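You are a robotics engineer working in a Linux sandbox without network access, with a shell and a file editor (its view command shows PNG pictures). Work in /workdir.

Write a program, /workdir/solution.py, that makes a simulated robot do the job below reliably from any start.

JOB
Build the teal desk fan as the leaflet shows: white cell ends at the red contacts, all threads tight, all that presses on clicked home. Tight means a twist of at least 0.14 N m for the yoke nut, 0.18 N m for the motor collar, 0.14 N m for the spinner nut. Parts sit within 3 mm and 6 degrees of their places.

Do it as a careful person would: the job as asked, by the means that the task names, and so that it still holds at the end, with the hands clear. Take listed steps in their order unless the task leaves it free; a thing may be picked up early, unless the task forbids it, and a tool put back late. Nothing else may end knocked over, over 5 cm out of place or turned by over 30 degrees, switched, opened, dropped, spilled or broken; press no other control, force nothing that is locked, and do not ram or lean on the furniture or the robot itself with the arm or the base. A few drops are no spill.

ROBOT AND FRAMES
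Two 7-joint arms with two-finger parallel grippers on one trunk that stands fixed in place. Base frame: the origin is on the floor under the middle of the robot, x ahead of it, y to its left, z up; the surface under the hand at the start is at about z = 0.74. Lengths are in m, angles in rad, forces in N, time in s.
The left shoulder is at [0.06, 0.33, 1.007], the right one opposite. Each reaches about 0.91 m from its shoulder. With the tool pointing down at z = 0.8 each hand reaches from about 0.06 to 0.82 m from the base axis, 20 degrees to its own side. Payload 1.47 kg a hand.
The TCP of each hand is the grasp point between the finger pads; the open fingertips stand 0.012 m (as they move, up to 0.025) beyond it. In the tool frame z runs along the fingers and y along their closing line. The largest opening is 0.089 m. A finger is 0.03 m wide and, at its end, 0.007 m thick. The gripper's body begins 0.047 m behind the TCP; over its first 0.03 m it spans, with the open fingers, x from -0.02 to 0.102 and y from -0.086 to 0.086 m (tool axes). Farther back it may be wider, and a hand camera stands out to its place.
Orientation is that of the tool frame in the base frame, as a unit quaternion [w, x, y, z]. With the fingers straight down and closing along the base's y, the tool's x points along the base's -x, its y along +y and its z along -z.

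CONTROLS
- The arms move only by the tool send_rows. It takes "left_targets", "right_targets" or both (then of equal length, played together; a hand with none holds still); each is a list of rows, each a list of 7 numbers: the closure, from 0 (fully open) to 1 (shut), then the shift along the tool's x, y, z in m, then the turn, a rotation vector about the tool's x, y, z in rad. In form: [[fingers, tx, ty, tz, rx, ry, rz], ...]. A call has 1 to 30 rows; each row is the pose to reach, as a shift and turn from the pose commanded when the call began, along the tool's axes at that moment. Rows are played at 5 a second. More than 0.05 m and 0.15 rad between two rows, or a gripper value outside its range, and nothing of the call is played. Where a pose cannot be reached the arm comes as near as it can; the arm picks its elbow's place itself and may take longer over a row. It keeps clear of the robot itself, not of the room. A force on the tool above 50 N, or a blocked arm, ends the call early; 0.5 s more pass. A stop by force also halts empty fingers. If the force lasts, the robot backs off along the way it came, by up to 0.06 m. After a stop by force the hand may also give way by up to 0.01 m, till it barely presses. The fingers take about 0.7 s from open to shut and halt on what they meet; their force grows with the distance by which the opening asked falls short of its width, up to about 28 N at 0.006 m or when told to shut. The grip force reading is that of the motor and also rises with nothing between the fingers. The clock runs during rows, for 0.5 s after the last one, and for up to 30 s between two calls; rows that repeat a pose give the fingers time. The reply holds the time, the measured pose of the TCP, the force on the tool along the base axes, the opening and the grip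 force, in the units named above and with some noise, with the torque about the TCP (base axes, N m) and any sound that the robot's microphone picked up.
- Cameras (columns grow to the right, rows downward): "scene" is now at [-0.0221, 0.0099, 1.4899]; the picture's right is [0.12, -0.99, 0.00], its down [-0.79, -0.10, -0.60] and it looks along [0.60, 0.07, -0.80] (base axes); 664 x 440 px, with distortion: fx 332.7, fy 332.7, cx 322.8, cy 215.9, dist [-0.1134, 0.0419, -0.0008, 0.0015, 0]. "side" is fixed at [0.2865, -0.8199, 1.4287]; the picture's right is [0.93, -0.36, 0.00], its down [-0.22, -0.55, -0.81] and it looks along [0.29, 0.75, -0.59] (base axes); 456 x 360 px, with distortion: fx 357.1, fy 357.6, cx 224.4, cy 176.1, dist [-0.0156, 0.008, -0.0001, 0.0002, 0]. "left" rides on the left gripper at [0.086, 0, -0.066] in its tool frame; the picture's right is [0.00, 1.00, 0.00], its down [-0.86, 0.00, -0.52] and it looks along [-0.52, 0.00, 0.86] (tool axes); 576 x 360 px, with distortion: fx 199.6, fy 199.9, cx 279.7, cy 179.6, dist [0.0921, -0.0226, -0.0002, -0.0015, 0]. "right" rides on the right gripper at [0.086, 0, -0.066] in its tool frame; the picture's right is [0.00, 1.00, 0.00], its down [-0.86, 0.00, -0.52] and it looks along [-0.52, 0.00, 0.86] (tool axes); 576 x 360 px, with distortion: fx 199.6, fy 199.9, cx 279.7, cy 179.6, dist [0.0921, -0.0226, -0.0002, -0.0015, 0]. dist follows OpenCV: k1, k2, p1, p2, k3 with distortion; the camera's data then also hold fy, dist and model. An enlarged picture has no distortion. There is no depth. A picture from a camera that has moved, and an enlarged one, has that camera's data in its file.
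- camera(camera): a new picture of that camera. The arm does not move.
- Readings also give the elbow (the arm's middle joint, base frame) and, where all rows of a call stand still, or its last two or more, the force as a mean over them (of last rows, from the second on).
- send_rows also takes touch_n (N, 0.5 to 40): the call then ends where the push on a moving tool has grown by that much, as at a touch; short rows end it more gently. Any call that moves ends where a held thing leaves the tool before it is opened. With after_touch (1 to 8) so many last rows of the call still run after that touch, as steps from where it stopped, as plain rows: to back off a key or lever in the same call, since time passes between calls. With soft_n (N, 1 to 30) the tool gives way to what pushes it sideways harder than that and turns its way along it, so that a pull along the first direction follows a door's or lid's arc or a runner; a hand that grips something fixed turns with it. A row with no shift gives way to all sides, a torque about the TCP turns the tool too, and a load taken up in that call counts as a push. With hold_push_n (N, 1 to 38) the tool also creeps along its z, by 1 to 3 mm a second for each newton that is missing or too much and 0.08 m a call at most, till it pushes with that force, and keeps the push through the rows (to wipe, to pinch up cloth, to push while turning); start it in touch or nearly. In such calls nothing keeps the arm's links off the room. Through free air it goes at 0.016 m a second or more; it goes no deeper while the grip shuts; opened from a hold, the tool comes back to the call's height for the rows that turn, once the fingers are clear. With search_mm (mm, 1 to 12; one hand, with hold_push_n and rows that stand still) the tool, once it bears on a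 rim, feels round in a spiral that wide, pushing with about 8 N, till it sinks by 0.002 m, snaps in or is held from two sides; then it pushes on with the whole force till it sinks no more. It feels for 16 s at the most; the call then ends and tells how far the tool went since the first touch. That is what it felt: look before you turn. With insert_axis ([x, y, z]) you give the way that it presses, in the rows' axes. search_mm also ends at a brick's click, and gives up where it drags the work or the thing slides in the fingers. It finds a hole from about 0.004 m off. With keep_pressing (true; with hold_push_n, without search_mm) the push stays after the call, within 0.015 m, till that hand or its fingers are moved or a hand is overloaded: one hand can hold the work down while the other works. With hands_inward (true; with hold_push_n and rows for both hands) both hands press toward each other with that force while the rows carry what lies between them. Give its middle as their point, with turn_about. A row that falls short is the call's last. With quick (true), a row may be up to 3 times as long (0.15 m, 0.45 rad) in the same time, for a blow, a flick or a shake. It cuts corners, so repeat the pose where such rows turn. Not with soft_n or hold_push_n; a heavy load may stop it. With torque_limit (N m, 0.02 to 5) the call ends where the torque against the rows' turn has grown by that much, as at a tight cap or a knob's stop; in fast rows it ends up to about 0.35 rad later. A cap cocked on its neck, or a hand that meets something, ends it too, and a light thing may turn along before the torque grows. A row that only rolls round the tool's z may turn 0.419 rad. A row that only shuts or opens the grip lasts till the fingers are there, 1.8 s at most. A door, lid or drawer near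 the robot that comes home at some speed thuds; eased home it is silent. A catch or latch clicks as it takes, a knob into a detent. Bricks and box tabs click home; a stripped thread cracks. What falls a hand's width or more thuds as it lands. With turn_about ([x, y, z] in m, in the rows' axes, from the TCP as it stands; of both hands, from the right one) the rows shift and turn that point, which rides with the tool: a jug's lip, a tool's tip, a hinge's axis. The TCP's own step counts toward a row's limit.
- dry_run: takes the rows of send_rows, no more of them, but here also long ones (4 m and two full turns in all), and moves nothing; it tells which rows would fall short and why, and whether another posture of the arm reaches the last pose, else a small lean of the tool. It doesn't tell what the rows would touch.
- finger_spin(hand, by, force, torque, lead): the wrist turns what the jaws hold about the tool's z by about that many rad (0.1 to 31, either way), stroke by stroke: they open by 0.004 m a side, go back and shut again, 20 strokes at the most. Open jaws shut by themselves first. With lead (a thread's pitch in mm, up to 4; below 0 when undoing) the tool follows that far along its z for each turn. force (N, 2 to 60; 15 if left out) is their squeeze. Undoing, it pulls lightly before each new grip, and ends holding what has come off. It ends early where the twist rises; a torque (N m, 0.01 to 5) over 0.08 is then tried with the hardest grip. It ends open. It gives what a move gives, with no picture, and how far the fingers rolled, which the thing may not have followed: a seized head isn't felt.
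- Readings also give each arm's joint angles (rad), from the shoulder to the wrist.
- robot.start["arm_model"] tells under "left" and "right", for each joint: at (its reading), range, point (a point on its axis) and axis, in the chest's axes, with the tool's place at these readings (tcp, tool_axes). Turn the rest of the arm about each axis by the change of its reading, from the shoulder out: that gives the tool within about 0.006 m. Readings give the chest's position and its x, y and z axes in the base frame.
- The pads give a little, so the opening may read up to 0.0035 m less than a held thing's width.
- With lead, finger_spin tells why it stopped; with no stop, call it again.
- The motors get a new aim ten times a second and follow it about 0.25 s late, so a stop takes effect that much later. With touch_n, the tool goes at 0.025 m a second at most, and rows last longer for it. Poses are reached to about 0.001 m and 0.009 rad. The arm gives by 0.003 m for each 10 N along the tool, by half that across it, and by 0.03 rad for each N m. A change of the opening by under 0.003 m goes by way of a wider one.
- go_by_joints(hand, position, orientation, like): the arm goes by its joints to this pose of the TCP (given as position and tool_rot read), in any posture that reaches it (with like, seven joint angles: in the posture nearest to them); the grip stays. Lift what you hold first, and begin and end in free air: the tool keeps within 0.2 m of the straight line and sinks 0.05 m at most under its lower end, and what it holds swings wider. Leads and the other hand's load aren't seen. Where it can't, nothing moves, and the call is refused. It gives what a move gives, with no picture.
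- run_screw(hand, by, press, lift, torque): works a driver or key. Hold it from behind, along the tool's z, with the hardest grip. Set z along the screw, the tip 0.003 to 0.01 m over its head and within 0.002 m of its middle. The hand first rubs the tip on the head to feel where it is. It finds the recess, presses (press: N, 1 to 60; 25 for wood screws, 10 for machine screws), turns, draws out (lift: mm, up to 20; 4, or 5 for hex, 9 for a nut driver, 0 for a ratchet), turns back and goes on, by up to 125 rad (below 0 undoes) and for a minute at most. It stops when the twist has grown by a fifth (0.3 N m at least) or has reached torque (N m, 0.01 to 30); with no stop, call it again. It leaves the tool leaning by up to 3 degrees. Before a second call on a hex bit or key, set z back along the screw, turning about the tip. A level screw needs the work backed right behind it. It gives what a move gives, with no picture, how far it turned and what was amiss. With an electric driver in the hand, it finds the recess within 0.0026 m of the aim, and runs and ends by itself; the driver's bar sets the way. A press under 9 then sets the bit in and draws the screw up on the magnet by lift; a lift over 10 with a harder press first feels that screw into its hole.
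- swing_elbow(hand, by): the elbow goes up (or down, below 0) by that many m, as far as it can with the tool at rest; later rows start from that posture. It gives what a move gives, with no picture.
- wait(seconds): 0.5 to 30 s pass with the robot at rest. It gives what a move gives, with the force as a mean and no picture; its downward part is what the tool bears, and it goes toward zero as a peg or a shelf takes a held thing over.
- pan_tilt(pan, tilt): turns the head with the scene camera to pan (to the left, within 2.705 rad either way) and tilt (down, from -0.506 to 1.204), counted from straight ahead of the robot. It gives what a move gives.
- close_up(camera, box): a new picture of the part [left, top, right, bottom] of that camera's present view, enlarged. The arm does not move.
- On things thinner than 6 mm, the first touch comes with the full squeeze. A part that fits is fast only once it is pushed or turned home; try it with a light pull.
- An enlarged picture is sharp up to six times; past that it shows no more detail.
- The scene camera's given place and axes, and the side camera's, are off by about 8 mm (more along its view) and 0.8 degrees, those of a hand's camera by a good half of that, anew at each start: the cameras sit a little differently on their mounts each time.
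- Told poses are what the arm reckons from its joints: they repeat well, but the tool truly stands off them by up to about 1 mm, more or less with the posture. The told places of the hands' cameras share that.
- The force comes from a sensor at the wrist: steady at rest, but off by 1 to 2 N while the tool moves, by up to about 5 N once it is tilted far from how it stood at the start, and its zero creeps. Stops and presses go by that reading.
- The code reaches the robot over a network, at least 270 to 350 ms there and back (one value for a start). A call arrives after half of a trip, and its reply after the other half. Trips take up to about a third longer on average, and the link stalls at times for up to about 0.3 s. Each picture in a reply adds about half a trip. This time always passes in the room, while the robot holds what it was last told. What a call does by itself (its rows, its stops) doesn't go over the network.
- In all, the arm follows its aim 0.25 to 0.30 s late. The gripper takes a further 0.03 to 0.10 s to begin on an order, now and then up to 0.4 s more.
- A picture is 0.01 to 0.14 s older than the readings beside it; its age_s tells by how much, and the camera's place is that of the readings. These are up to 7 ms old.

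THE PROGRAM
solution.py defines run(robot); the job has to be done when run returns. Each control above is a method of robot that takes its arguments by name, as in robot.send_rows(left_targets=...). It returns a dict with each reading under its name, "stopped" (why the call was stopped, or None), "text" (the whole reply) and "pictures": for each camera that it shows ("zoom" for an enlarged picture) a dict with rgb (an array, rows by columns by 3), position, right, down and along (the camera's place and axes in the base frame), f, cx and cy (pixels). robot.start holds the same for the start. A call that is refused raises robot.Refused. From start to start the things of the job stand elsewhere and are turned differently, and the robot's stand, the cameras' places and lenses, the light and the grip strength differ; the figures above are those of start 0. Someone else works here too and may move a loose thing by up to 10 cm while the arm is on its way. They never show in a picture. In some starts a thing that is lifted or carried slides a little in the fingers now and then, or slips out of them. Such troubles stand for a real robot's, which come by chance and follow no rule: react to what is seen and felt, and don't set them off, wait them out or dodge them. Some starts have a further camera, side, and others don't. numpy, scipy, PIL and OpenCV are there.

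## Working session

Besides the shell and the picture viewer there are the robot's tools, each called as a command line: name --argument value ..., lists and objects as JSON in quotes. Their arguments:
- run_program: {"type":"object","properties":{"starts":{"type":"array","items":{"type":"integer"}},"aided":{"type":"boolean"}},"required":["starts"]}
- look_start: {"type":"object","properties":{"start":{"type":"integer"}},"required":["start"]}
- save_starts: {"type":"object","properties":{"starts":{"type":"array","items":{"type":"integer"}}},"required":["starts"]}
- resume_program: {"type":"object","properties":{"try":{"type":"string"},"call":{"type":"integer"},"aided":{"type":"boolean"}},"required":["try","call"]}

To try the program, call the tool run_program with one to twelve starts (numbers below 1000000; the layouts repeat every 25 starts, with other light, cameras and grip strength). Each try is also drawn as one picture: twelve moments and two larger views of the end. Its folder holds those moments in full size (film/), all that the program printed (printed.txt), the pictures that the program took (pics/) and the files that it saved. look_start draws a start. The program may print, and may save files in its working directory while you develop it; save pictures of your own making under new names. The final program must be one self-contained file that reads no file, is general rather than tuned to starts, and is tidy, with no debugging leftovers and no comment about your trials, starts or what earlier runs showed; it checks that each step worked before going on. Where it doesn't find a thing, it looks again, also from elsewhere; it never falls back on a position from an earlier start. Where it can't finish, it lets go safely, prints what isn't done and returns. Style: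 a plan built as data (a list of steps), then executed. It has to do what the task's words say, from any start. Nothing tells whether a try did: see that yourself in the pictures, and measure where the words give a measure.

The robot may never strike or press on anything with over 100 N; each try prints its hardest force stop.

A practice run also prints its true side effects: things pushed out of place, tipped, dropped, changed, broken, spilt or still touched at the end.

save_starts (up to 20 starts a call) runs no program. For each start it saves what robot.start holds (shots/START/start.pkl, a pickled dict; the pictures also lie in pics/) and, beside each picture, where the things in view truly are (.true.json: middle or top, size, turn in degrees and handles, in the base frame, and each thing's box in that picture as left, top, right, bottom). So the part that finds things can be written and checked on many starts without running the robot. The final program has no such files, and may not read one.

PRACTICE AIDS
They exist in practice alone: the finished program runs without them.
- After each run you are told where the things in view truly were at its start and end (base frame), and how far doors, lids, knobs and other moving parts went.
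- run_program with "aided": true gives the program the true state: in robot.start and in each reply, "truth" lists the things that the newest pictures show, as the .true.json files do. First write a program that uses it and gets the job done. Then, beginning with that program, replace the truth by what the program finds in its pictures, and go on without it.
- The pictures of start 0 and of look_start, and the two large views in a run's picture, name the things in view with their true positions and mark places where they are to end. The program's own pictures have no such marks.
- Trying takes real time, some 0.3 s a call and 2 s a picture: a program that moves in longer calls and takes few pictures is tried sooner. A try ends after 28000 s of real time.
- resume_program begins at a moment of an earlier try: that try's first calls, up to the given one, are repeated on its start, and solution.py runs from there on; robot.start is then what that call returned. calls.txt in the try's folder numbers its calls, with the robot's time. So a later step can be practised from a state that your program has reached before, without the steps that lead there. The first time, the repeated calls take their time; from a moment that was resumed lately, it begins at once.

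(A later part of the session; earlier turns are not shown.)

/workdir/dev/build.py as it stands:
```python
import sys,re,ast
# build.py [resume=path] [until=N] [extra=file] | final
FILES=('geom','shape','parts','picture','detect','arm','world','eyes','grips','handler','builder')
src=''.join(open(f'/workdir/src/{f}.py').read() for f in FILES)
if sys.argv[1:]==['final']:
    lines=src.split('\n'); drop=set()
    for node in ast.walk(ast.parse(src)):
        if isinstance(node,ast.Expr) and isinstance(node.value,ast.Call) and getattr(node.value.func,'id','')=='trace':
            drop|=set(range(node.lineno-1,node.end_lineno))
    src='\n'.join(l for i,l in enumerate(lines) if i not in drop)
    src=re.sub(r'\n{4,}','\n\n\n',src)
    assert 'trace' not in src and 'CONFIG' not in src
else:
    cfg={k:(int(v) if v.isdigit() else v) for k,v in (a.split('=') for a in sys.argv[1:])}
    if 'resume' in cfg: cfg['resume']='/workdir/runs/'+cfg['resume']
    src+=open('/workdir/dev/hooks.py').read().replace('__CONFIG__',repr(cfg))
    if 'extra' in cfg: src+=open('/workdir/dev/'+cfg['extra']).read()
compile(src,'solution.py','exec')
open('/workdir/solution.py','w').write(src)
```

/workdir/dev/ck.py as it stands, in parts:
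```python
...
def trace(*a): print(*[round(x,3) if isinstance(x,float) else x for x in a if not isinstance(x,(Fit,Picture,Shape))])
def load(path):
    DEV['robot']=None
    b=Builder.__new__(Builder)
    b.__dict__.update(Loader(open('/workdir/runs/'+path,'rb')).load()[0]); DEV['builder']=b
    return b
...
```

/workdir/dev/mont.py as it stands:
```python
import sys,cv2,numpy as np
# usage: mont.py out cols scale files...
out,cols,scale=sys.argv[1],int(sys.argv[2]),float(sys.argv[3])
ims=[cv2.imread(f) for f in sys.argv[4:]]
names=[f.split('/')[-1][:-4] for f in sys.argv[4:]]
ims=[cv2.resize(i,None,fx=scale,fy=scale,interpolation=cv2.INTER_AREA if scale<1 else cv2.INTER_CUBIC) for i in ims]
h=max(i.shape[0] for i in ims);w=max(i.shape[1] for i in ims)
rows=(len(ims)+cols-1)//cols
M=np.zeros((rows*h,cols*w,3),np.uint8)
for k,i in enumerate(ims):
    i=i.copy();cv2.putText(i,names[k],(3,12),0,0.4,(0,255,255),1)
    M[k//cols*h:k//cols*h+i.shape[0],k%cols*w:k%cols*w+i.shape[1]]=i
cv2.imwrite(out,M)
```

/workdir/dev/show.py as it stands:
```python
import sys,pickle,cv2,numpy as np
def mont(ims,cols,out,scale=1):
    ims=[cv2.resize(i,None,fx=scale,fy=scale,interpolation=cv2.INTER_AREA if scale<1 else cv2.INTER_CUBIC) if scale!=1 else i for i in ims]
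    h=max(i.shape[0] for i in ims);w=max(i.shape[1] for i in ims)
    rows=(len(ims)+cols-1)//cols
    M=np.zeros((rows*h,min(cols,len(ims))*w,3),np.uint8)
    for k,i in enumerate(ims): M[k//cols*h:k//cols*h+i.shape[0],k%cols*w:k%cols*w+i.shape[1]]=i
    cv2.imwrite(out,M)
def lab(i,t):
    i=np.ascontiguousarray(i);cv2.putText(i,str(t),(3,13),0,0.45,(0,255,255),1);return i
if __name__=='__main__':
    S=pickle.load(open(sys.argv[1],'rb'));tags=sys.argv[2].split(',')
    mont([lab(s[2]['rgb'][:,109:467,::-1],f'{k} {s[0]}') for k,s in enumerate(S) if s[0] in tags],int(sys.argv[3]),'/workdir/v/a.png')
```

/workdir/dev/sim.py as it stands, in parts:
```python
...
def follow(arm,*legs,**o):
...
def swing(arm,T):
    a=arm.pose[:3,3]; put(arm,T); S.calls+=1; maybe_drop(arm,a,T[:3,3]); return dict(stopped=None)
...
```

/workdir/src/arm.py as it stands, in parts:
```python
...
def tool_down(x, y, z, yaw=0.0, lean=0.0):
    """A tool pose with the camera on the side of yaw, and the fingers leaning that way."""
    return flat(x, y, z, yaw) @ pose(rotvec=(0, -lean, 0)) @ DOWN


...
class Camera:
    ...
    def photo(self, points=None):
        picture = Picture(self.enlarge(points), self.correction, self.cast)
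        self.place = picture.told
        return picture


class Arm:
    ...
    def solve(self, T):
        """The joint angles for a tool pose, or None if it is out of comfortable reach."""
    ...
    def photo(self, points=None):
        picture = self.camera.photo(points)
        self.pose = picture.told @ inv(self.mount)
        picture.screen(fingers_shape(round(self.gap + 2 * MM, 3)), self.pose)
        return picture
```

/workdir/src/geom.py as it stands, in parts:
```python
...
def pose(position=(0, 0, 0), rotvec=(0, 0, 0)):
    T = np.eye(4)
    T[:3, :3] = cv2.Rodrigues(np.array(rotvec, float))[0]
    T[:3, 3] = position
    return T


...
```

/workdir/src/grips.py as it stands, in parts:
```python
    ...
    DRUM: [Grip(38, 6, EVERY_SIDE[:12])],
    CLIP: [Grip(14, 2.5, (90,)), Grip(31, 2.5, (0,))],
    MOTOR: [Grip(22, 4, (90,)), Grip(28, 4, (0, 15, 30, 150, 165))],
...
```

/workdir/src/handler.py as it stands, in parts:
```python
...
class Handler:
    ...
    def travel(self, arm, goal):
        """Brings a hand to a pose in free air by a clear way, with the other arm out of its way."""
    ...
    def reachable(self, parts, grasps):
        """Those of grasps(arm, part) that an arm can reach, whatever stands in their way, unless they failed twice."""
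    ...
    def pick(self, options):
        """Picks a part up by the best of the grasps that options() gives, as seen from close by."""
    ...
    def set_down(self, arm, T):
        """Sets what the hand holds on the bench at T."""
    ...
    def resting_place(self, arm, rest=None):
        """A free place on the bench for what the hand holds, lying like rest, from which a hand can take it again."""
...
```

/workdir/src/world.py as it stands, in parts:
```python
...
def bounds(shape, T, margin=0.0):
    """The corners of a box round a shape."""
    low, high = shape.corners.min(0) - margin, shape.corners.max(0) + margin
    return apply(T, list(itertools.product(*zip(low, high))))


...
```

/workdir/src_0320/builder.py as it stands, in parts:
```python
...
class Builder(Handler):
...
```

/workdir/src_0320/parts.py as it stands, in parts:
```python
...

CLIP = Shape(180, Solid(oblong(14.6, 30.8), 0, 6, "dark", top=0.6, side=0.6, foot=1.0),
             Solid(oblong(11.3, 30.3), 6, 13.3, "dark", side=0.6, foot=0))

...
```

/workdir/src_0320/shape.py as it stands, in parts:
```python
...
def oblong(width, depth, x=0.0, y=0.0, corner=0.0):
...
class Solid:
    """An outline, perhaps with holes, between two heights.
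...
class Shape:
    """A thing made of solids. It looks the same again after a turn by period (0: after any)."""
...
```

```bash
cd /workdir/runs/025_start72; awk '/=== STEP 21/,/CHECKPOINT 99/' log.txt | cut -c1-130; for s in 62 71; do awk '/=== STEP 21/,/CHECKPOINT 99/' ../025_start$s/log.txt | grep -E 'press|after|lower'| cut -c1-130; done;  grep -B12 -A12 "did not get the cell" ../025_start71/log.txt | cut -c1-150
```

```text
[668 1226s] === STEP 21 cap 
[671 1239s] spot cap 0.73 #162
[671 1239s] spot cap 0.90 #163
[673 1243s] last look cap 0.33 1.00 [-0.18 -0.09  0.    0.    0.    0.  ] #164
[675 1246s] shut cap 37.70 38.30 [-1.8  1.6  0.1] None 
[678 1250s] held cap SUNK 0.35 0.75 0.78 [-1.63  0.3  -3.41  0.    0.37  0.  ] #165
[680 1254s] set down [ 0.01 -0.85  1.79] [-1.5  1.3  0.2] 
[684 1259s] spot cap 0.79 #166
[684 1259s] spot cap 0.96 #167
[686 1263s] spot cap 0.99 #168
[688 1266s] last look cap 0.80 1.00 [-0.12 -0.13  0.    0.    0.    0.  ] #169
[690 1270s] shut cap 37.70 38.00 [-1.3  0.4  0.4] None 
[693 1272s] held cap firm 0.66 0.68 0.76 [-0.2   0.83 -0.78  0.11 -7.01 -0.  ] #170
[695 1276s] set down [-0.19  0.19  0.88] [-1.3  0.3  0.4] 
[699 1280s] spot cap 0.99 #171
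[701 1284s] last look cap 0.82 1.00 [ 0.25 -0.32  0.    0.    0.    0.  ] #172
[703 1287s] shut cap 37.10 38.00 [-1.3  0.4  0.3] None 
[707 1292s] held cap SUNK 0.53 0.68 0.73 [ 0.18  1.02 -1.31 -0.21 -3.36 -0.01] #173
[708 1292s] locate grille 0.82 0.71 [-0.45 -0.11  0.    0.    0.   -0.  ] 0.00 #174
[710 1297s] lower [ 0.06 -0.34  2.31] [-1.3 -0.4  0. ] [] None 
[711 1298s] press 1.50 [ 0.16 -0.34  1.81] [-1.5  0.   0.8] [] 
[712 1299s] press 0.77 [ 0.36 -0.04  1.41] [-1.2 -1.5  2. ] [] 
[713 1300s] press -0.08 [0.46 0.06 1.01] [-1.5 -0.5  2.4] [] 
[714 1301s] press -0.97 [0.56 0.06 0.91] [-1.7  0.6  4.2] [] 
[715 1302s] press -2.04 [ 0.36 -0.04  0.91] [-1.5  0.9  5.8] [] 
[716 1303s] press -3.27 [ 0.86 -0.14  0.91] [-2.3  1.4  7.6] [] 
[717 1305s] press -4.68 [ 0.86 -0.34  0.91] [-2.2  1.7  8.8] [] 
[718 1306s] press -6.21 [ 1.06 -0.34  0.81] [-2.5  1.2 11.5] [] 
[718 1306s] height 0.81 
[719 1307s] pull -0.70 2.00 [] 
[720 1308s] NOT HOME 1.61 [] 
[723 1310s] held cap firm 0.70 0.70 0.72 [ 0.14 -0.03 -0.11 -0.1  -2.49  0.  ] #175
[724 1310s] locate grille 0.83 0.70 [0.01 0.38 0.   0.   0.   0.  ] 0.00 #176
[726 1316s] lower [-0.19 -0.3   2.12] [-1.4 -0.3  0.3] [] None 
[727 1317s] press 1.49 [-0.09 -0.4   1.82] [-1.4  0.2  1.3] [] 
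[728 1318s] press 0.68 [-0.19 -0.4   1.72] [-1.4  0.1  1.4] [] 
[729 1319s] press -0.14 [ 0.21 -0.5   0.92] [-1.6  0.5  3.4] [] 
[730 1320s] press -1.16 [ 0.21 -0.4   0.92] [-1.7 -0.6  4. ] [] 
[731 1321s] press -2.24 [ 0.41 -0.3   0.92] [-1.8 -0.3  5.6] [] 
[732 1322s] press -3.48 [ 0.11 -0.3   0.82] [-1.3  0.   6.9] [] 
[733 1323s] press -4.85 [ 0.71 -0.4   0.82] [-2.5  1.   9.9] [] 
[734 1324s] press -6.52 [ 0.71 -0.5   0.72] [-2.5  1.5 11.2] [] 
[734 1324s] height 0.72 
[735 1326s] pull -0.60 1.80 [] 
[736 1327s] NOT HOME 1.22 [] 
[739 1329s] held cap firm 0.70 0.70 0.72 [-0.04  0.02  0.07 -0.09 -1.3  -0.  ] #177
[740 1329s] locate grille 0.84 0.70 [-0.11  0.11  0.    0.    0.    0.  ] 0.00 #178
[742 1335s] lower [-0.1  -0.03  1.65] [-1.8 -1.1  1.8] [] None 
[743 1336s] press 1.33 [-0.5  -0.33  1.25] [-2.  -0.8  2.2] ['snap'] 
[743 1336s] height 1.25 
[747 1340s] locate cap 0.80 1.00 [0.51 0.14 0.   0.   0.   0.  ] 0.00 #179
[747 1340s] after cap [ 0.51  0.14 26.2   0.    0.    0.  ] ['snap'] 
[748 1343s] CHECKPOINT 99 call 748 real 1837 
[887 1468s] lower [-0.22  0.37  3.34] [ 0.3 -0.2  1.1] [] None 
[888 1469s] press 1.30 [-0.22  0.07  2.84] [ 0.8 -0.6  1.5] [] 
[889 1470s] press 0.36 [-0.62  0.27  1.14] [ 0.4  0.9 -1.1] [] 
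[890 1471s] press -0.34 [-0.32  0.07  0.04] [ 0.4  0.7 -0.6] [] 
[891 1472s] press -1.07 [-0.32  0.17 -0.36] [0.6 0.5 0.8] [] 
[892 1473s] press -1.94 [-0.62 -0.03 -0.86] [ 0.2 -0.1  1.4] ['snap'] 
[896 1477s] after cap [ 0.77  0.43 26.2   0.    0.    0.  ] ['snap'] 
[772 1346s] lower [-0.03  0.11  1.55] [ 0.3 -0.2 -0.7] [] None 
[773 1347s] press 1.50 [0.07 0.21 2.05] [ 0.3 -0.2 -0.7] [] 
[774 1348s] press 0.80 [-0.03  0.31  0.95] [ 0.4 -0.2 -0.6] [] 
[775 1350s] press 0.10 [0.17 0.21 0.65] [ 0.5 -0.2  1.3] ['snap'] 
[779 1354s] after cap [ 0.45 -0.57 26.2   0.    0.   -0.  ] ['snap'] 
[107 198s] press -1.11 [-0.12 -0.12  0.27] [-0.9  1.1  2.4] [] 
[108 200s] press -2.14 [-0.02 -0.12  0.27] [-1.6  1.4  4.7] [] 
[108 200s] height 0.27 
[112 203s] locate weight1 0.91 0.89 [-0.29  0.51  0.    0.    0.    3.  ] 1.56 #36
[112 203s] after weight1 [51.51 14.51  4.    0.    0.    3.  ] [] 
[112 203s] CHECKPOINT 4 call 112 real 349 
[112 203s] === STEP 4 cell 
[114 205s] spot cell2 0.86 #37
[114 205s] spot rack 0.56 #38
[116 207s] triangulate cell2 0.89 [515.74  22.71 747.11] 0.02 #39
[119 212s] last look cell2 0.90 1.00 [-0.2  -0.33  0.    0.    0.   -3.89] #40
[120 215s] shut cell2 34.80 18.40 [-1.2  0.6  1.5] stopped in row 1 (left hand): the force on the tool changed by as much as was asked; the commanded 
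[121 217s] TROUBLE the fingers did not get the cell2 
[123 218s] spot cell1 0.86 #41
[123 218s] spot rack 0.55 #42
[125 220s] triangulate cell1 0.92 [549.69  24.41 746.29] 0.01 #43
[128 225s] last look cell1 0.94 1.00 [-0.08 -0.1   0.    0.    0.   -3.24] #44
[130 228s] shut cell1 18.50 18.40 [-0.7  0.7  0.2] None 
[135 233s] held cell1 firm 0.77 0.77 0.78 [ 0.32  0.89 -0.45 -0.01 -3.89 -4.56] #45
[136 233s] locate base 0.77 0.66 [ 0.85  0.33  0.    0.    0.   -0.27] 0.84 #46
[138 239s] lower [-0.34  0.06  7.24] [-0.9 -0.4 -0.8] [] stopped in row 9 (left hand): the force on the tool changed by as much as was asked; the comm
[139 240s] press 6.54 [-0.34  0.06  7.24] [-1.2  0.2  0. ] [] 
[140 241s] press 5.84 [-0.34 -0.04  7.24] [-1.3  1.   2.7] [] 
[141 242s] press 4.89 [-0.24 -0.04  6.84] [-1.7  1.4  4.2] [] 
[142 243s] press 3.79 [-0.14 -0.04  6.74] [-1.6  0.1  4.1] [] 
```

```bash
cd /workdir/runs/025_start72; grep -n "cap" log.txt | head -20 | cut -c1-140; python ../../dev/mont.py /workdir/v/a.png 3 0.55 fits/16[234]*.jpg fits/16[5689]*.jpg fits/171*.jpg fits/179*.jpg
```

```text
13:[10 9s] seen cap 0.95 
32:[19 50s] spot cap 0.99 #6
482:[668 1226s] === STEP 21 cap 
483:[671 1239s] spot cap 0.73 #162
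484:[671 1239s] spot cap 0.90 #163
485:[673 1243s] last look cap 0.33 1.00 [-0.18 -0.09  0.    0.    0.    0.  ] #164
486:[675 1246s] shut cap 37.70 38.30 [-1.8  1.6  0.1] None 
487:[678 1250s] held cap SUNK 0.35 0.75 0.78 [-1.63  0.3  -3.41  0.    0.37  0.  ] #165
489:[684 1259s] spot cap 0.79 #166
490:[684 1259s] spot cap 0.96 #167
491:[686 1263s] spot cap 0.99 #168
492:[688 1266s] last look cap 0.80 1.00 [-0.12 -0.13  0.    0.    0.    0.  ] #169
493:[690 1270s] shut cap 37.70 38.00 [-1.3  0.4  0.4] None 
494:[693 1272s] held cap firm 0.66 0.68 0.76 [-0.2   0.83 -0.78  0.11 -7.01 -0.  ] #170
496:[699 1280s] spot cap 0.99 #171
497:[701 1284s] last look cap 0.82 1.00 [ 0.25 -0.32  0.    0.    0.    0.  ] #172
498:[703 1287s] shut cap 37.10 38.00 [-1.3  0.4  0.3] None 
499:[707 1292s] held cap SUNK 0.53 0.68 0.73 [ 0.18  1.02 -1.31 -0.21 -3.36 -0.01] #173
513:[723 1310s] held cap firm 0.70 0.70 0.72 [ 0.14 -0.03 -0.11 -0.1  -2.49  0.  ] #175
527:[739 1329s] held cap firm 0.70 0.70 0.72 [-0.04  0.02  0.07 -0.09 -1.3  -0.  ] #177
```

View /workdir/v/a.png

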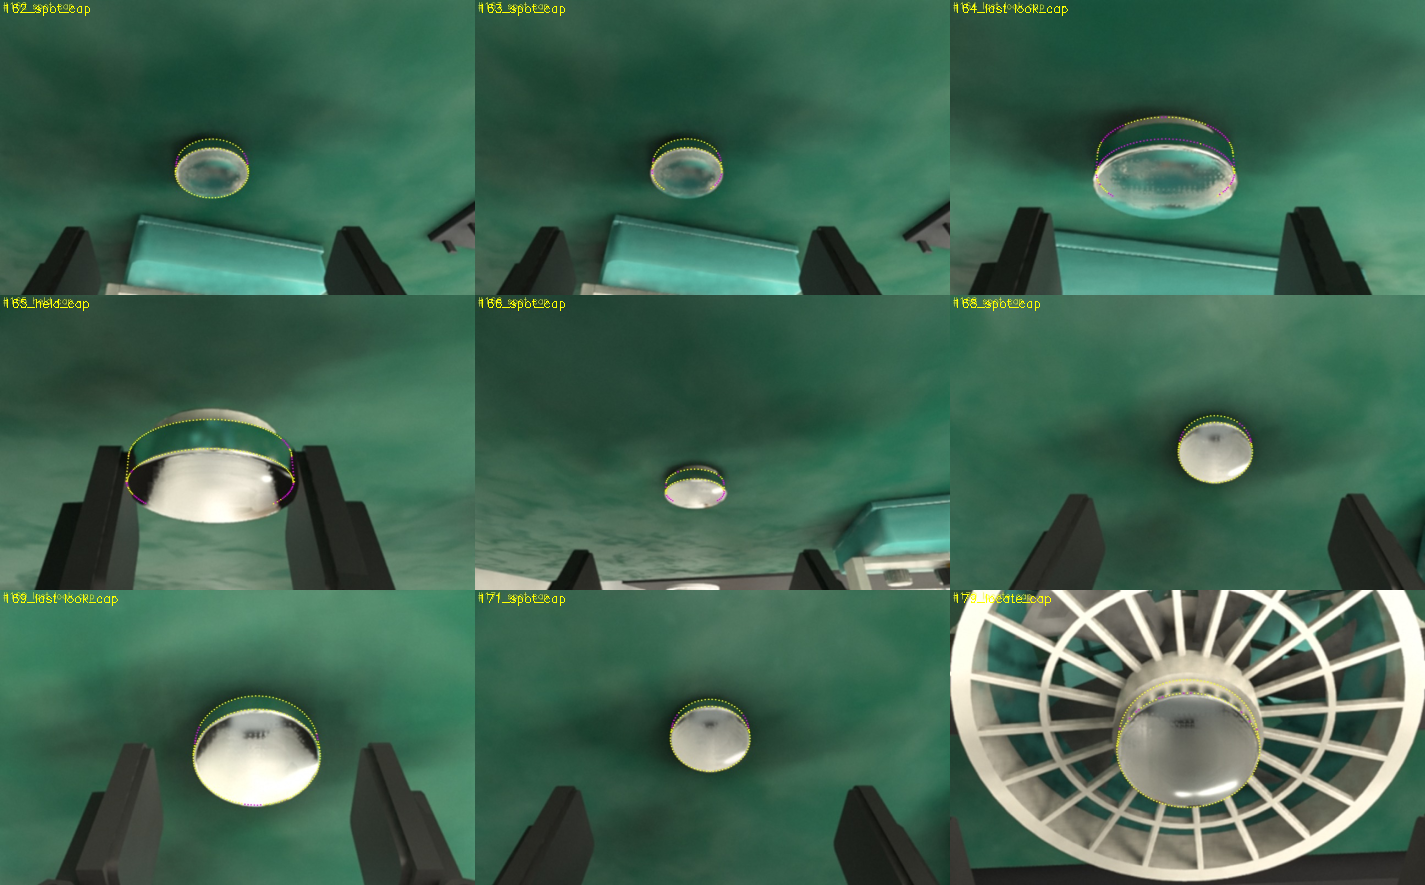

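```bash
cd /workdir/runs; for s in 51 53 54 56 59 60; do echo == $s; grep -E "INJECTED|VIEWS|TROUBLE|on things|on mat" 025_start$s/log.txt | cut -c1-140 | awk '/on things|on mat/{if(++n>2) next} /VIEWS/{n=0} {print}' | head -14; done
```

```text
== 51
[51 119s] INJECTED DROP weight1 0.05 [-49.76  -5.2   38.8 ] 
[52 121s] TROUBLE the weight1 has slipped out of the fingers 
[64 136s] VIEWS weight1 [ 0.67 -0.41  0.74] 0.06 #20
[64 136s] on mat weight1 0.43 [ 0.71 -0.4   0.75] 1.57 #21
[64 136s] on mat weight1 0.38 [ 0.7  -0.41  0.75] 0.00 #22
[66 146s] TROUBLE the weight2 is not where it was seen 
[77 161s] VIEWS weight2 [ 0.71 -0.49  0.74] 0.06 #29
[77 161s] on mat weight2 1.00 [ 0.71 -0.49  0.75] 0.00 #30
[85 178s] TROUBLE the weight2 has slipped out of the fingers 
[97 193s] VIEWS weight2 [ 0.58 -0.45  0.74] 0.06 #35
[97 193s] on mat weight2 0.99 [ 0.58 -0.45  0.75] 0.00 #36
[173 282s] TROUBLE the weight2 does not go home 
[223 343s] TROUBLE the weight2 is not held so that it can be put in 
[310 449s] TROUBLE the weight2 does not go home 
== 53
[52 118s] TROUBLE the base has slipped out of the fingers 
[64 131s] VIEWS base [ 0.49 -0.04  0.74] 0.12 #24
[64 131s] on mat base 0.50 [ 0.48 -0.05  0.75] 0.00 #25
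[64 131s] on mat base 0.46 [ 0.49 -0.04  0.75] 0.00 #26
[69 164s] VIEWS base [0.35 0.   0.74] 0.12 #29
[69 164s] on mat base 0.30 [ 0.46 -0.04  0.75] 0.00 #30
[69 164s] on mat base 0.27 [ 0.46 -0.03  0.75] 0.00 #31
[73 176s] VIEWS base [0.71 0.19 0.74] 0.12 #34
[73 176s] on mat base 0.28 [0.71 0.21 0.75] 0.00 #35
[73 176s] on mat base 0.28 [0.71 0.21 0.75] 0.00 #36
[77 191s] VIEWS base [0.57 0.47 0.74] 0.12 #39
[77 191s] on mat base 0.24 [0.57 0.47 0.75] 0.00 #40
[77 191s] on mat base 0.22 [0.55 0.47 0.75] 0.00 #41
[82 219s] VIEWS base [ 0.8  -0.36  0.74] 0.12 #44
== 54
[197 322s] INJECTED DROP knob2 0.04 [ 21.38 -35.07  50.2 ] 
[198 325s] TROUBLE the knob2 has slipped out of the fingers 
[210 339s] VIEWS knob2 [ 0.84 -0.25  0.74] 0.04 #54
[210 339s] on mat knob2 0.67 [ 0.87 -0.23  0.75] 1.57 #55
[210 339s] on mat knob2 0.56 [ 0.84 -0.25  0.75] 0.00 #57
[214 343s] VIEWS knob2 [ 0.82 -0.52  0.74] 0.04 #59
[218 347s] VIEWS knob2 [ 0.82 -0.42  0.74] 0.04 #60
[218 347s] on mat knob2 0.38 [ 0.83 -0.38  0.75] 1.57 #61
[218 347s] on mat knob2 0.37 [ 0.83 -0.38  0.75] 1.57 #62
[275 436s] TROUBLE the knob2 is not where it was seen 
[287 451s] VIEWS knob2 [ 0.56 -0.36  0.74] 0.04 #79
[287 451s] on things knob2 0.76 0.56 0.75 [ 0.59 -0.38  0.75] 2.15 #80
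[308 491s] TROUBLE the knob2 is not where it was seen 
[319 505s] VIEWS knob2 [ 0.82 -0.42  0.74] 0.04 #88
== 56
[445 747s] TROUBLE the clip1 does not go home 
[519 844s] INJECTED DROP motor 0.04 [ 33.78 -12.31  64.2 ] 
[520 845s] TROUBLE the motor has slipped out of the fingers 
[528 849s] VIEWS motor [ 0.97 -0.17  0.74] 0.06 #114
[532 866s] VIEWS motor [ 0.87 -0.16  0.74] 0.06 #115
[532 866s] on mat motor 0.58 [ 0.91 -0.19  0.75] 1.57 #116
[532 866s] on mat motor 0.56 [ 0.87 -0.18  0.75] 1.88 #117
[536 877s] VIEWS motor [ 0.36 -0.01  0.74] 0.12 #120
[536 877s] on mat motor 0.46 [ 0.44 -0.09  0.75] 1.82 #121
[536 877s] on mat motor 0.45 [ 0.44 -0.09  0.75] 1.82 #122
[537 877s] TROUBLE the motor cannot be reached 
[538 877s] TROUBLE the motor cannot be reached 
[539 877s] TROUBLE the motor cannot be reached 
[540 877s] TROUBLE the motor cannot be reached 
== 59
[185 316s] INJECTED DROP shell 0.02 [-72.36   5.76  67.64] 
[186 318s] TROUBLE the shell has slipped out of the fingers 
[198 330s] VIEWS shell [0.34 0.1  0.74] 0.12 #48
[198 330s] on mat shell 0.43 [0.34 0.1  0.76] 0.00 #49
[198 330s] on mat shell 0.36 [0.34 0.1  0.76] 0.00 #50
[299 492s] INJECTED DROP yoke 0.05 [ 29.01 -39.71  57.6 ] 
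[300 494s] TROUBLE the yoke has slipped out of the fingers 
[312 510s] VIEWS yoke [0.46 0.06 0.74] 0.13 #79
[312 510s] on mat yoke 0.39 [ 0.42 -0.05  0.8 ] 0.00 #80
[312 510s] on mat yoke 0.36 [ 0.43 -0.01  0.8 ] 0.00 #81
[313 510s] TROUBLE the yoke cannot be reached 
[314 510s] TROUBLE the yoke cannot be reached 
[315 510s] TROUBLE the yoke cannot be reached 
[316 510s] TROUBLE the yoke cannot be reached 
== 60
[182 305s] INJECTED DROP board 0.04 [ 16.32 -30.79  46.3 ] 
[183 306s] TROUBLE the board has slipped out of the fingers 
[195 323s] VIEWS board [ 0.82 -0.53  0.74] 0.07 #55
[195 323s] on things board 0.41 0.42 0.93 [ 0.81 -0.47  0.86] 1.39 #56
[200 342s] VIEWS board [0.34 0.03 0.74] 0.12 #57
[200 342s] on mat board 0.19 [0.22 0.02 0.76] 0.00 #58
[200 342s] on mat board 0.17 [0.23 0.   0.76] 0.00 #59
[208 384s] TROUBLE the board is not where it was seen 
[220 404s] VIEWS board [ 0.82 -0.57  0.74] 0.07 #65
[220 404s] on mat board 0.12 [ 0.88 -0.61  0.76] 0.00 #66
[220 404s] on mat board 0.12 [ 0.89 -0.6   0.76] 0.00 #67
[225 412s] VIEWS board [0.3  0.05 0.74] 0.12 #69
[225 412s] on mat board 0.42 [0.19 0.06 0.75] 1.88 #70
[225 412s] on mat board 0.42 [0.19 0.05 0.75] 1.88 #71
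```

```bash
cd /workdir/runs; ls 025_start5[1349]/fits/*views*0.jpg 025_start56/fits/*views*0.jpg 025_start60/fits/*views*0.jpg | tr '\n' ' ' | sed 's/025_start//g;s/.fits//g;s/_views//g;s/_0.jpg//g'; python ../dev/mont.py /workdir/v/a.png 3 0.8 025_start53/fits/024_views*0.jpg 025_start56/fits/120_views*0.jpg 025_start59/fits/048_views*0.jpg 025_start59/fits/079_views*0.jpg 025_start60/fits/057_views*0.jpg 025_start60/fits/069_views*0.jpg
```

```text
51/020_weight1 51/029_weight2 51/035_weight2 53/024_base 53/029_base 53/034_base 53/039_base 53/044_base 53/048_base 53/050_base 53/055_base 53/059_base 53/064_base 53/069_base 53/074_base 53/079_base 53/084_base 53/089_base 53/094_base 53/099_base 53/103_base 53/108_base 53/113_base 53/118_base 53/123_base 53/128_base 53/133_base 53/139_base 53/143_base 53/148_base 53/150_base 53/155_base 53/160_base 53/164_base 53/169_base 53/176_base 53/181_base 53/186_base 53/191_base 53/196_base 53/200_base 53/202_base 53/207_base 53/211_base 53/216_base 53/221_base 53/226_base 53/231_base 53/236_base 53/241_base 53/246_base 53/251_base 53/255_base 53/260_base 53/265_base 53/270_base 53/275_base 53/280_base 53/285_base 53/291_base 53/295_base 53/300_base 53/302_base 53/307_base 53/312_base 53/316_base 53/321_base 53/328_base 53/333_base 53/338_base 53/343_base 53/348_base 53/352_base 53/354_base 53/359_base 53/363_base 53/368_base 53/373_base 53/378_base 53/383_base 53/388_base 53/393_base 53/398_base 53/403_base 53/407_base 53/412_base 53/417_base 53/422_base 53/427_base 53/432_base 53/437_base 53/443_base 53/447_base 53/452_base 53/454_base 53/459_base 53/464_base 53/468_base 53/473_base 54/054_knob2 54/059_knob2 54/060_knob2 54/079_knob2 54/088_knob2 54/089_knob2 54/107_knob2 54/118_knob2 54/128_knob2 54/129_knob2 54/130_knob2 54/131_knob2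 54/143_knob2 54/151_knob2 54/158_knob2 54/159_knob2 54/160_knob2 54/161_knob2 56/115_motor 56/120_motor 59/048_shell 59/079_yoke 60/055_board 60/057_board 60/065_board 60/069_board 60/075_board 60/079_board 60/085_board 60/089_board 60/094_board 
```

View /workdir/v/a.png

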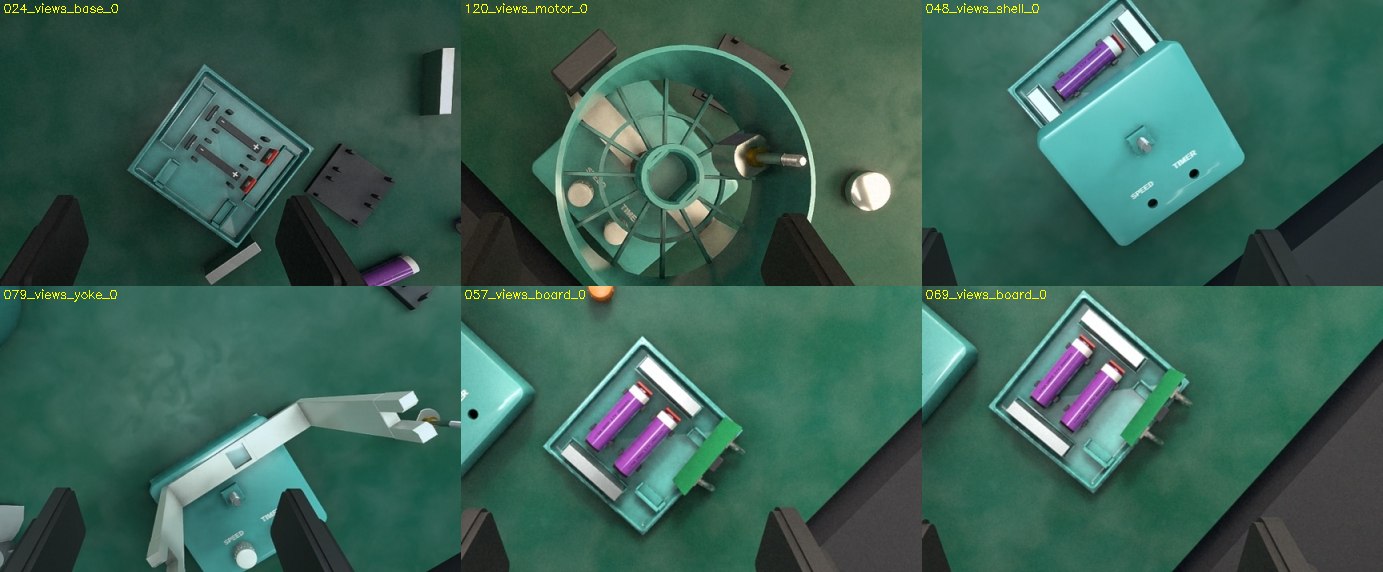

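```bash
cd /workdir; cp -r src src_0515; cd src; PYTHONPATH=../dev python - <<'EOF'
from sub import sub
import inspect,sub as S
print(inspect.getsource(S))
EOF
python - <<'EOF'
s=open('/workdir/src/parts.py').read()
a='''CLIP = Shape(180, Solid(oblong(14.6, 30.8), 0, 6, "dark", top=0.6, side=0.6, foot=1.0),
             Solid(oblong(11.3, 30.3), 6, 13.3, "dark", side=0.6, foot=0))'''
b='''CLIP = Shape(180, Solid(oblong(12.8, 31), 0, 5.8, "dark", top=0.6, side=0.6, foot=1.0),
             Solid(oblong(11.45, 30.3), 5.8, 14, "dark", side=0.6, foot=0))'''
assert a in s
open('/workdir/src/parts.py','w').write(s.replace(a,b))
EOF
sed -i 's/CLIP: \[Grip(14, 2.5, (90,))/CLIP: [Grip(12.8, 2.5, (90,))/' grips.py
cd ../dev; cat > x_under.py <<'EOF'


def show_undersides(builder, step):
    for name in ('knob1', 'nut', 'collar', 'spinner', 'cap', 'clip1', 'board', 'motor'):
        part = builder.world.parts[name]
        try:
            arm = builder.pick(lambda: builder.reachable([part], functools.partial(fetching_grasps, awkward=False)))
            if not arm:
                continue
            other = next(a for a in builder.arms if a is not arm)
            builder.travel(arm, arm.rest)
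            for a in (arm, other):
                a.swing(tool_down(0.45, 0.20 * a.sign, 1.1, -a.sign * math.pi / 2, 0.8))
                a.swing(tool_down(0.45, 0.06 * a.sign, 1.1, -a.sign * math.pi / 2, math.pi / 2))
            pics = []
            for k, shift in enumerate(((0, 0, 0), (-0.04, 0.06, 0), (0.04, -0.03, 0.02))):
                other.follow(tool_down(0.45, 0.06 * other.sign, 1.1, -other.sign * math.pi / 2, math.pi / 2) @ pose(shift))
                p = other.photo(bounds(part.shape, arm.pose @ arm.hold, 0.01))
                cv2.imwrite(f'u_{name}_{k}.png', p.rgb[..., ::-1].astype(np.uint8))
                pics.append(dict(rgb=p.rgb.astype(np.uint8), told=p.told, camera=p.camera, f=p.f, centre=p.centre, cast=p.cast))
            pickle.dump((pics, arm.pose @ arm.hold), open(f'u_{name}.pkl', 'wb'))
            for a in (other, arm):
                a.swing(tool_down(0.45, 0.20 * a.sign, 1.1, -a.sign * math.pi / 2, 0.8))
                a.swing(a.rest)
            builder.set_down(arm, builder.resting_place(arm))
        except (Trouble, builder.robot.Refused) as trouble:
            trace('TROUBLE', trouble)
    raise SystemError('done')


Builder.put_in = show_undersides
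EOF
cat > t.py <<'EOF'
from ck import *
b=load('025_start62/ck_2.pkl')
for a in b.arms:
    for T in (tool_down(0.45, 0.20 * a.sign, 1.1, -a.sign * math.pi / 2, 0.8),tool_down(0.45, 0.06 * a.sign, 1.1, -a.sign * math.pi / 2, math.pi / 2),tool_down(0.45, 0.06 * a.sign, 1.1, -a.sign * math.pi / 2, math.pi / 2)@pose((-0.04,0.06,0)),tool_down(0.45, 0.06 * a.sign, 1.1, -a.sign * math.pi / 2, math.pi / 2)@pose((0.04,-0.03,0.02))):
        print(a.solve(T))
EOF
python t.py; python build.py extra=x_under.py
```

```text
def sub(f,a,b):
    s=open(f).read(); assert s.count(a)==1,(f,a,s.count(a)); open(f,'w').write(s.replace(a,b))
def between(f,a,b,new):
    s=open(f).read(); assert s.count(a)==1,(f,a,s.count(a)); i=s.index(a); j=s.index(b,i) if b else len(s); open(f,'w').write(s[:i]+new+s[j:])

[-0.1  -0.29  0.    2.13  0.8   1.46 -1.84]
None
None
None
[-0.1  -0.29  0.    2.13  0.8   1.46 -1.84]
None
None
[ 0.1   0.24  0.    2.13 -1.5  -1.5   0.76]
```

```bash
cd /workdir/dev; cat > t.py <<'EOF'
from ck import *
b=load('025_start62/ck_2.pkl')
a=b.arms[0]
for x in (0.4,0.5,0.6):
  for z in (1.0,1.1,1.2):
    for yaw in (1.57,1.3,1.1):
      for lean in (1.57,1.4):
        T=tool_down(x, 0.06, z, -yaw, lean)
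        q=[a.solve(T@pose(s)) for s in ((0, 0, 0), (-0.04, 0.06, 0), (0.04, -0.03, 0.02),(-0.04,-0.06,0),(0.04,0.03,0.02))]
        if all(k is not None for k in q): print(x,z,yaw,lean,q[0])
EOF
python t.py
```

```text
0.4 1.0 1.57 1.4 [ 0.04  0.4   0.    2.33 -1.6  -1.4   0.42]
0.4 1.0 1.3 1.4 [ 0.06  0.25  0.    2.61 -1.3  -1.32  0.27]
0.4 1.0 1.1 1.4 [ 0.15  0.15  0.    2.8  -0.98 -1.29  0.16]
0.4 1.1 1.57 1.4 [ 0.04  0.18  0.    2.22 -1.65 -1.42  0.76]
0.4 1.1 1.3 1.57 [ 0.07  0.08  0.    2.56 -1.27 -1.41  0.48]
0.4 1.1 1.3 1.4 [ 0.04 -0.03  0.    2.49 -1.43 -1.24  0.68]
0.4 1.1 1.1 1.57 [ 0.15 -0.06  0.    2.74 -1.01 -1.31  0.38]
0.4 1.1 1.1 1.4 [ 0.09 -0.2   0.    2.68 -1.21 -1.1   0.62]
0.4 1.2 1.57 1.4 [ 0.05  0.05  0.    1.99 -1.7  -1.45  1.11]
0.4 1.2 1.3 1.57 [ 0.05 -0.13  0.    2.37 -1.37 -1.32  0.87]
0.4 1.2 1.3 1.4 [ 0.03 -0.17  0.    2.25 -1.58 -1.22  1.09]
0.4 1.2 1.1 1.57 [ 0.09 -0.3   0.    2.55 -1.2  -1.14  0.81]
0.4 1.2 1.1 1.4 [ 0.06 -0.35  0.    2.41 -1.47 -1.02  1.1 ]
0.5 1.0 1.57 1.4 [ 0.03  0.65  0.    1.85 -1.65 -1.41  0.65]
0.5 1.0 1.3 1.4 [ 0.04  0.47  0.    2.2  -1.37 -1.28  0.47]
0.5 1.0 1.1 1.4 [ 0.09  0.36  0.    2.42 -1.1  -1.22  0.33]
0.5 1.1 1.57 1.4 [ 0.04  0.48  0.    1.74 -1.68 -1.44  0.93]
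0.5 1.1 1.3 1.57 [ 0.05  0.35  0.    2.15 -1.31 -1.38  0.62]
0.5 1.1 1.3 1.4 [ 0.03  0.27  0.    2.09 -1.48 -1.24  0.8 ]
0.5 1.1 1.1 1.57 [ 0.09  0.21  0.    2.37 -1.08 -1.28  0.49]
0.5 1.1 1.1 1.4 [ 0.06  0.11  0.    2.31 -1.27 -1.1   0.69]
0.5 1.2 1.3 1.57 [ 0.04  0.19  0.    1.98 -1.39 -1.32  0.95]
0.5 1.2 1.3 1.4 [ 0.03  0.16  0.    1.85 -1.6  -1.23  1.16]
0.5 1.2 1.1 1.57 [ 0.06  0.03  0.    2.2  -1.22 -1.16  0.83]
0.5 1.2 1.1 1.4 [ 0.04 -0.01  0.    2.07 -1.48 -1.04  1.1 ]
0.6 1.0 1.3 1.57 [ 0.04  0.82  0.    1.68 -1.32 -1.39  0.61]
0.6 1.0 1.3 1.4 [ 0.02  0.73  0.    1.68 -1.47 -1.25  0.74]
0.6 1.0 1.1 1.57 [ 0.08  0.7   0.    1.96 -1.07 -1.32  0.42]
0.6 1.0 1.1 1.4 [ 0.05  0.59  0.    1.96 -1.21 -1.14  0.55]
0.6 1.1 1.3 1.57 [ 0.03  0.64  0.    1.63 -1.37 -1.34  0.85]
0.6 1.1 1.3 1.4 [ 0.02  0.58  0.    1.56 -1.56 -1.23  1.02]
0.6 1.1 1.1 1.57 [ 0.06  0.48  0.    1.92 -1.16 -1.22  0.66]
0.6 1.1 1.1 1.4 [ 0.04  0.41  0.    1.86 -1.36 -1.07  0.86]
0.6 1.2 1.3 1.57 [ 0.02  0.54  0.    1.43 -1.45 -1.3   1.15]
0.6 1.2 1.1 1.57 [ 0.04  0.35  0.    1.75 -1.29 -1.13  0.98]
```

```bash
cd /workdir/dev; python - <<'EOF'
s=open('x_under.py').read()
s=s.replace("a.swing(tool_down(0.45, 0.06 * a.sign, 1.1, -a.sign * math.pi / 2, math.pi / 2))","a.swing(tool_down(0.5, 0.06 * a.sign, 1.1, -a.sign * 1.3, 1.57 if a is arm else 1.4))")
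s=s.replace("other.follow(tool_down(0.45, 0.06 * other.sign, 1.1, -other.sign * math.pi / 2, math.pi / 2) @ pose(shift))","other.follow(tool_down(0.5, 0.06 * other.sign, 1.1, -other.sign * 1.3, 1.4) @ pose(shift))")
s=s.replace("((0, 0, 0), (-0.04, 0.06, 0), (0.04, -0.03, 0.02))","((0, 0, 0), (-0.05, 0.05, 0), (-0.05, -0.05, 0))").replace("-a.sign * math.pi / 2, 0.8","-a.sign * 1.3, 0.8")
open('x_under.py','w').write(s)
EOF
python build.py extra=x_under.py
```

```text
(no output)
```

run_program --starts '[62]' --aided true

```text
start 62: the program ran to its end; ended at 548 s after 279 calls; force stops 0; side effects: none; picture: runs/028_start62/film.png
truly, at the start (base frame, m): desk fan base middle [0.6, -0.06, 0.75], turned -90.0 degrees; steel weight middle [0.391, -0.308, 0.75], turned 120.0 degrees; steel weight middle [0.656, -0.451, 0.75], turned -113.0 degrees; fan yoke middle [0.762, -0.431, 0.795], turned -83.0 degrees; fan drum middle [0.743, 0.127, 0.766], turned -87.0 degrees; fan motor middle [0.383, -0.139, 0.767], turned -45.0 degrees; desk fan impeller middle [0.438, 0.355, 0.749], turned 88.0 degrees; fan cell middle [0.489, -0.307, 0.749], turned 16.0 degrees; fan cell middle [0.508, -0.093, 0.749], turned 83.0 degrees; dial board middle [0.424, -0.497, 0.758], turned -153.0 degrees; base shell middle [0.482, 0.115, 0.765], turned -67.0 degrees; control knob middle [0.642, -0.261, 0.747], turned -72.0 degrees; control knob middle [0.739, -0.128, 0.747], turned -37.0 degrees; yoke nut middle [0.782, -0.075, 0.748], turned 64.0 degrees; pivot clip middle [0.589, -0.362, 0.747], turned -95.0 degrees; pivot clip middle [0.501, -0.451, 0.747], turned -102.0 degrees
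truly, at the end (base frame, m): desk fan base middle [0.41, 0.046, 0.75], turned -90.0 degrees; steel weight middle [0.391, -0.308, 0.75], turned 120.0 degrees; steel weight middle [0.656, -0.451, 0.75], turned -113.0 degrees; fan yoke middle [0.762, -0.431, 0.795], turned -83.0 degrees; fan drum middle [0.743, 0.127, 0.766], turned -87.0 degrees; fan motor middle [0.42, -0.177, 0.767], turned -67.0 degrees; desk fan impeller middle [0.438, 0.355, 0.749], turned 88.0 degrees; fan cell middle [0.489, -0.307, 0.749], turned 16.0 degrees; fan cell middle [0.508, -0.093, 0.749], turned 83.0 degrees; dial board middle [0.379, -0.498, 0.758], turned -118.0 degrees; base shell middle [0.602, 0.261, 0.765], turned -52.0 degrees; control knob middle [0.642, -0.261, 0.747], turned -72.0 degrees; control knob middle [0.498, -0.578, 0.747], turned -111.0 degrees; yoke nut middle [0.577, -0.519, 0.748], turned 113.0 degrees; pivot clip middle [0.559, -0.379, 0.747], turned -96.0 degrees; pivot clip middle [0.501, -0.451, 0.747], turned -102.0 degrees
Not done: weight, weight, cell, cell, dial board, shell, knob, knob, yoke, yoke nut, drum, clip, clip, motor, motor collar, impeller, spinner nut, yoke square on the shell, grille, cap.
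Traceback (most recent call last):
  File "solution.py", line 2569, in run
    _run(DEV['robot'])
    ~~~~^^^^^^^^^^^^^^
  File "solution.py", line 2435, in run
    if not builder.carry_out(step):
           ~~~~~~~~~~~~~~~~~^^^^^^
  File "solution.py", line 2557, in dev_carry_out
    return _carry_out(builder, step)
  File "solution.py", line 2095, in carry_out
    getattr(self, step.action)(step)
    ~~~~~~~~~~~~~~~~~~~~~~~~~~^^^^^^
  File "solution.py", line 2601, in show_undersides
    raise SystemError('done')
SystemError: done

calls 279 real 728 cpu 38
```

```bash
cd /workdir/runs/028_start62; grep TROUBLE log.txt; python - <<'EOF'
import cv2,numpy as np,glob
rows=[]
for n in ('knob1', 'nut', 'collar', 'spinner', 'cap', 'clip1', 'board', 'motor'):
    ims=[cv2.imread(f) for f in sorted(glob.glob(f'u_{n}_?.png'))[:2]]
    if ims: rows.append(np.hstack([cv2.resize((255*(i/255.)**0.7).astype(np.uint8),(400,250),interpolation=cv2.INTER_AREA) for i in ims]))
while len(rows)%2: rows.append(rows[0]*0)
cv2.imwrite('/workdir/v/a.png',np.vstack([np.hstack(rows[i:i+2]) for i in range(0,len(rows),2)]))
EOF
```

```text
(no output)
```

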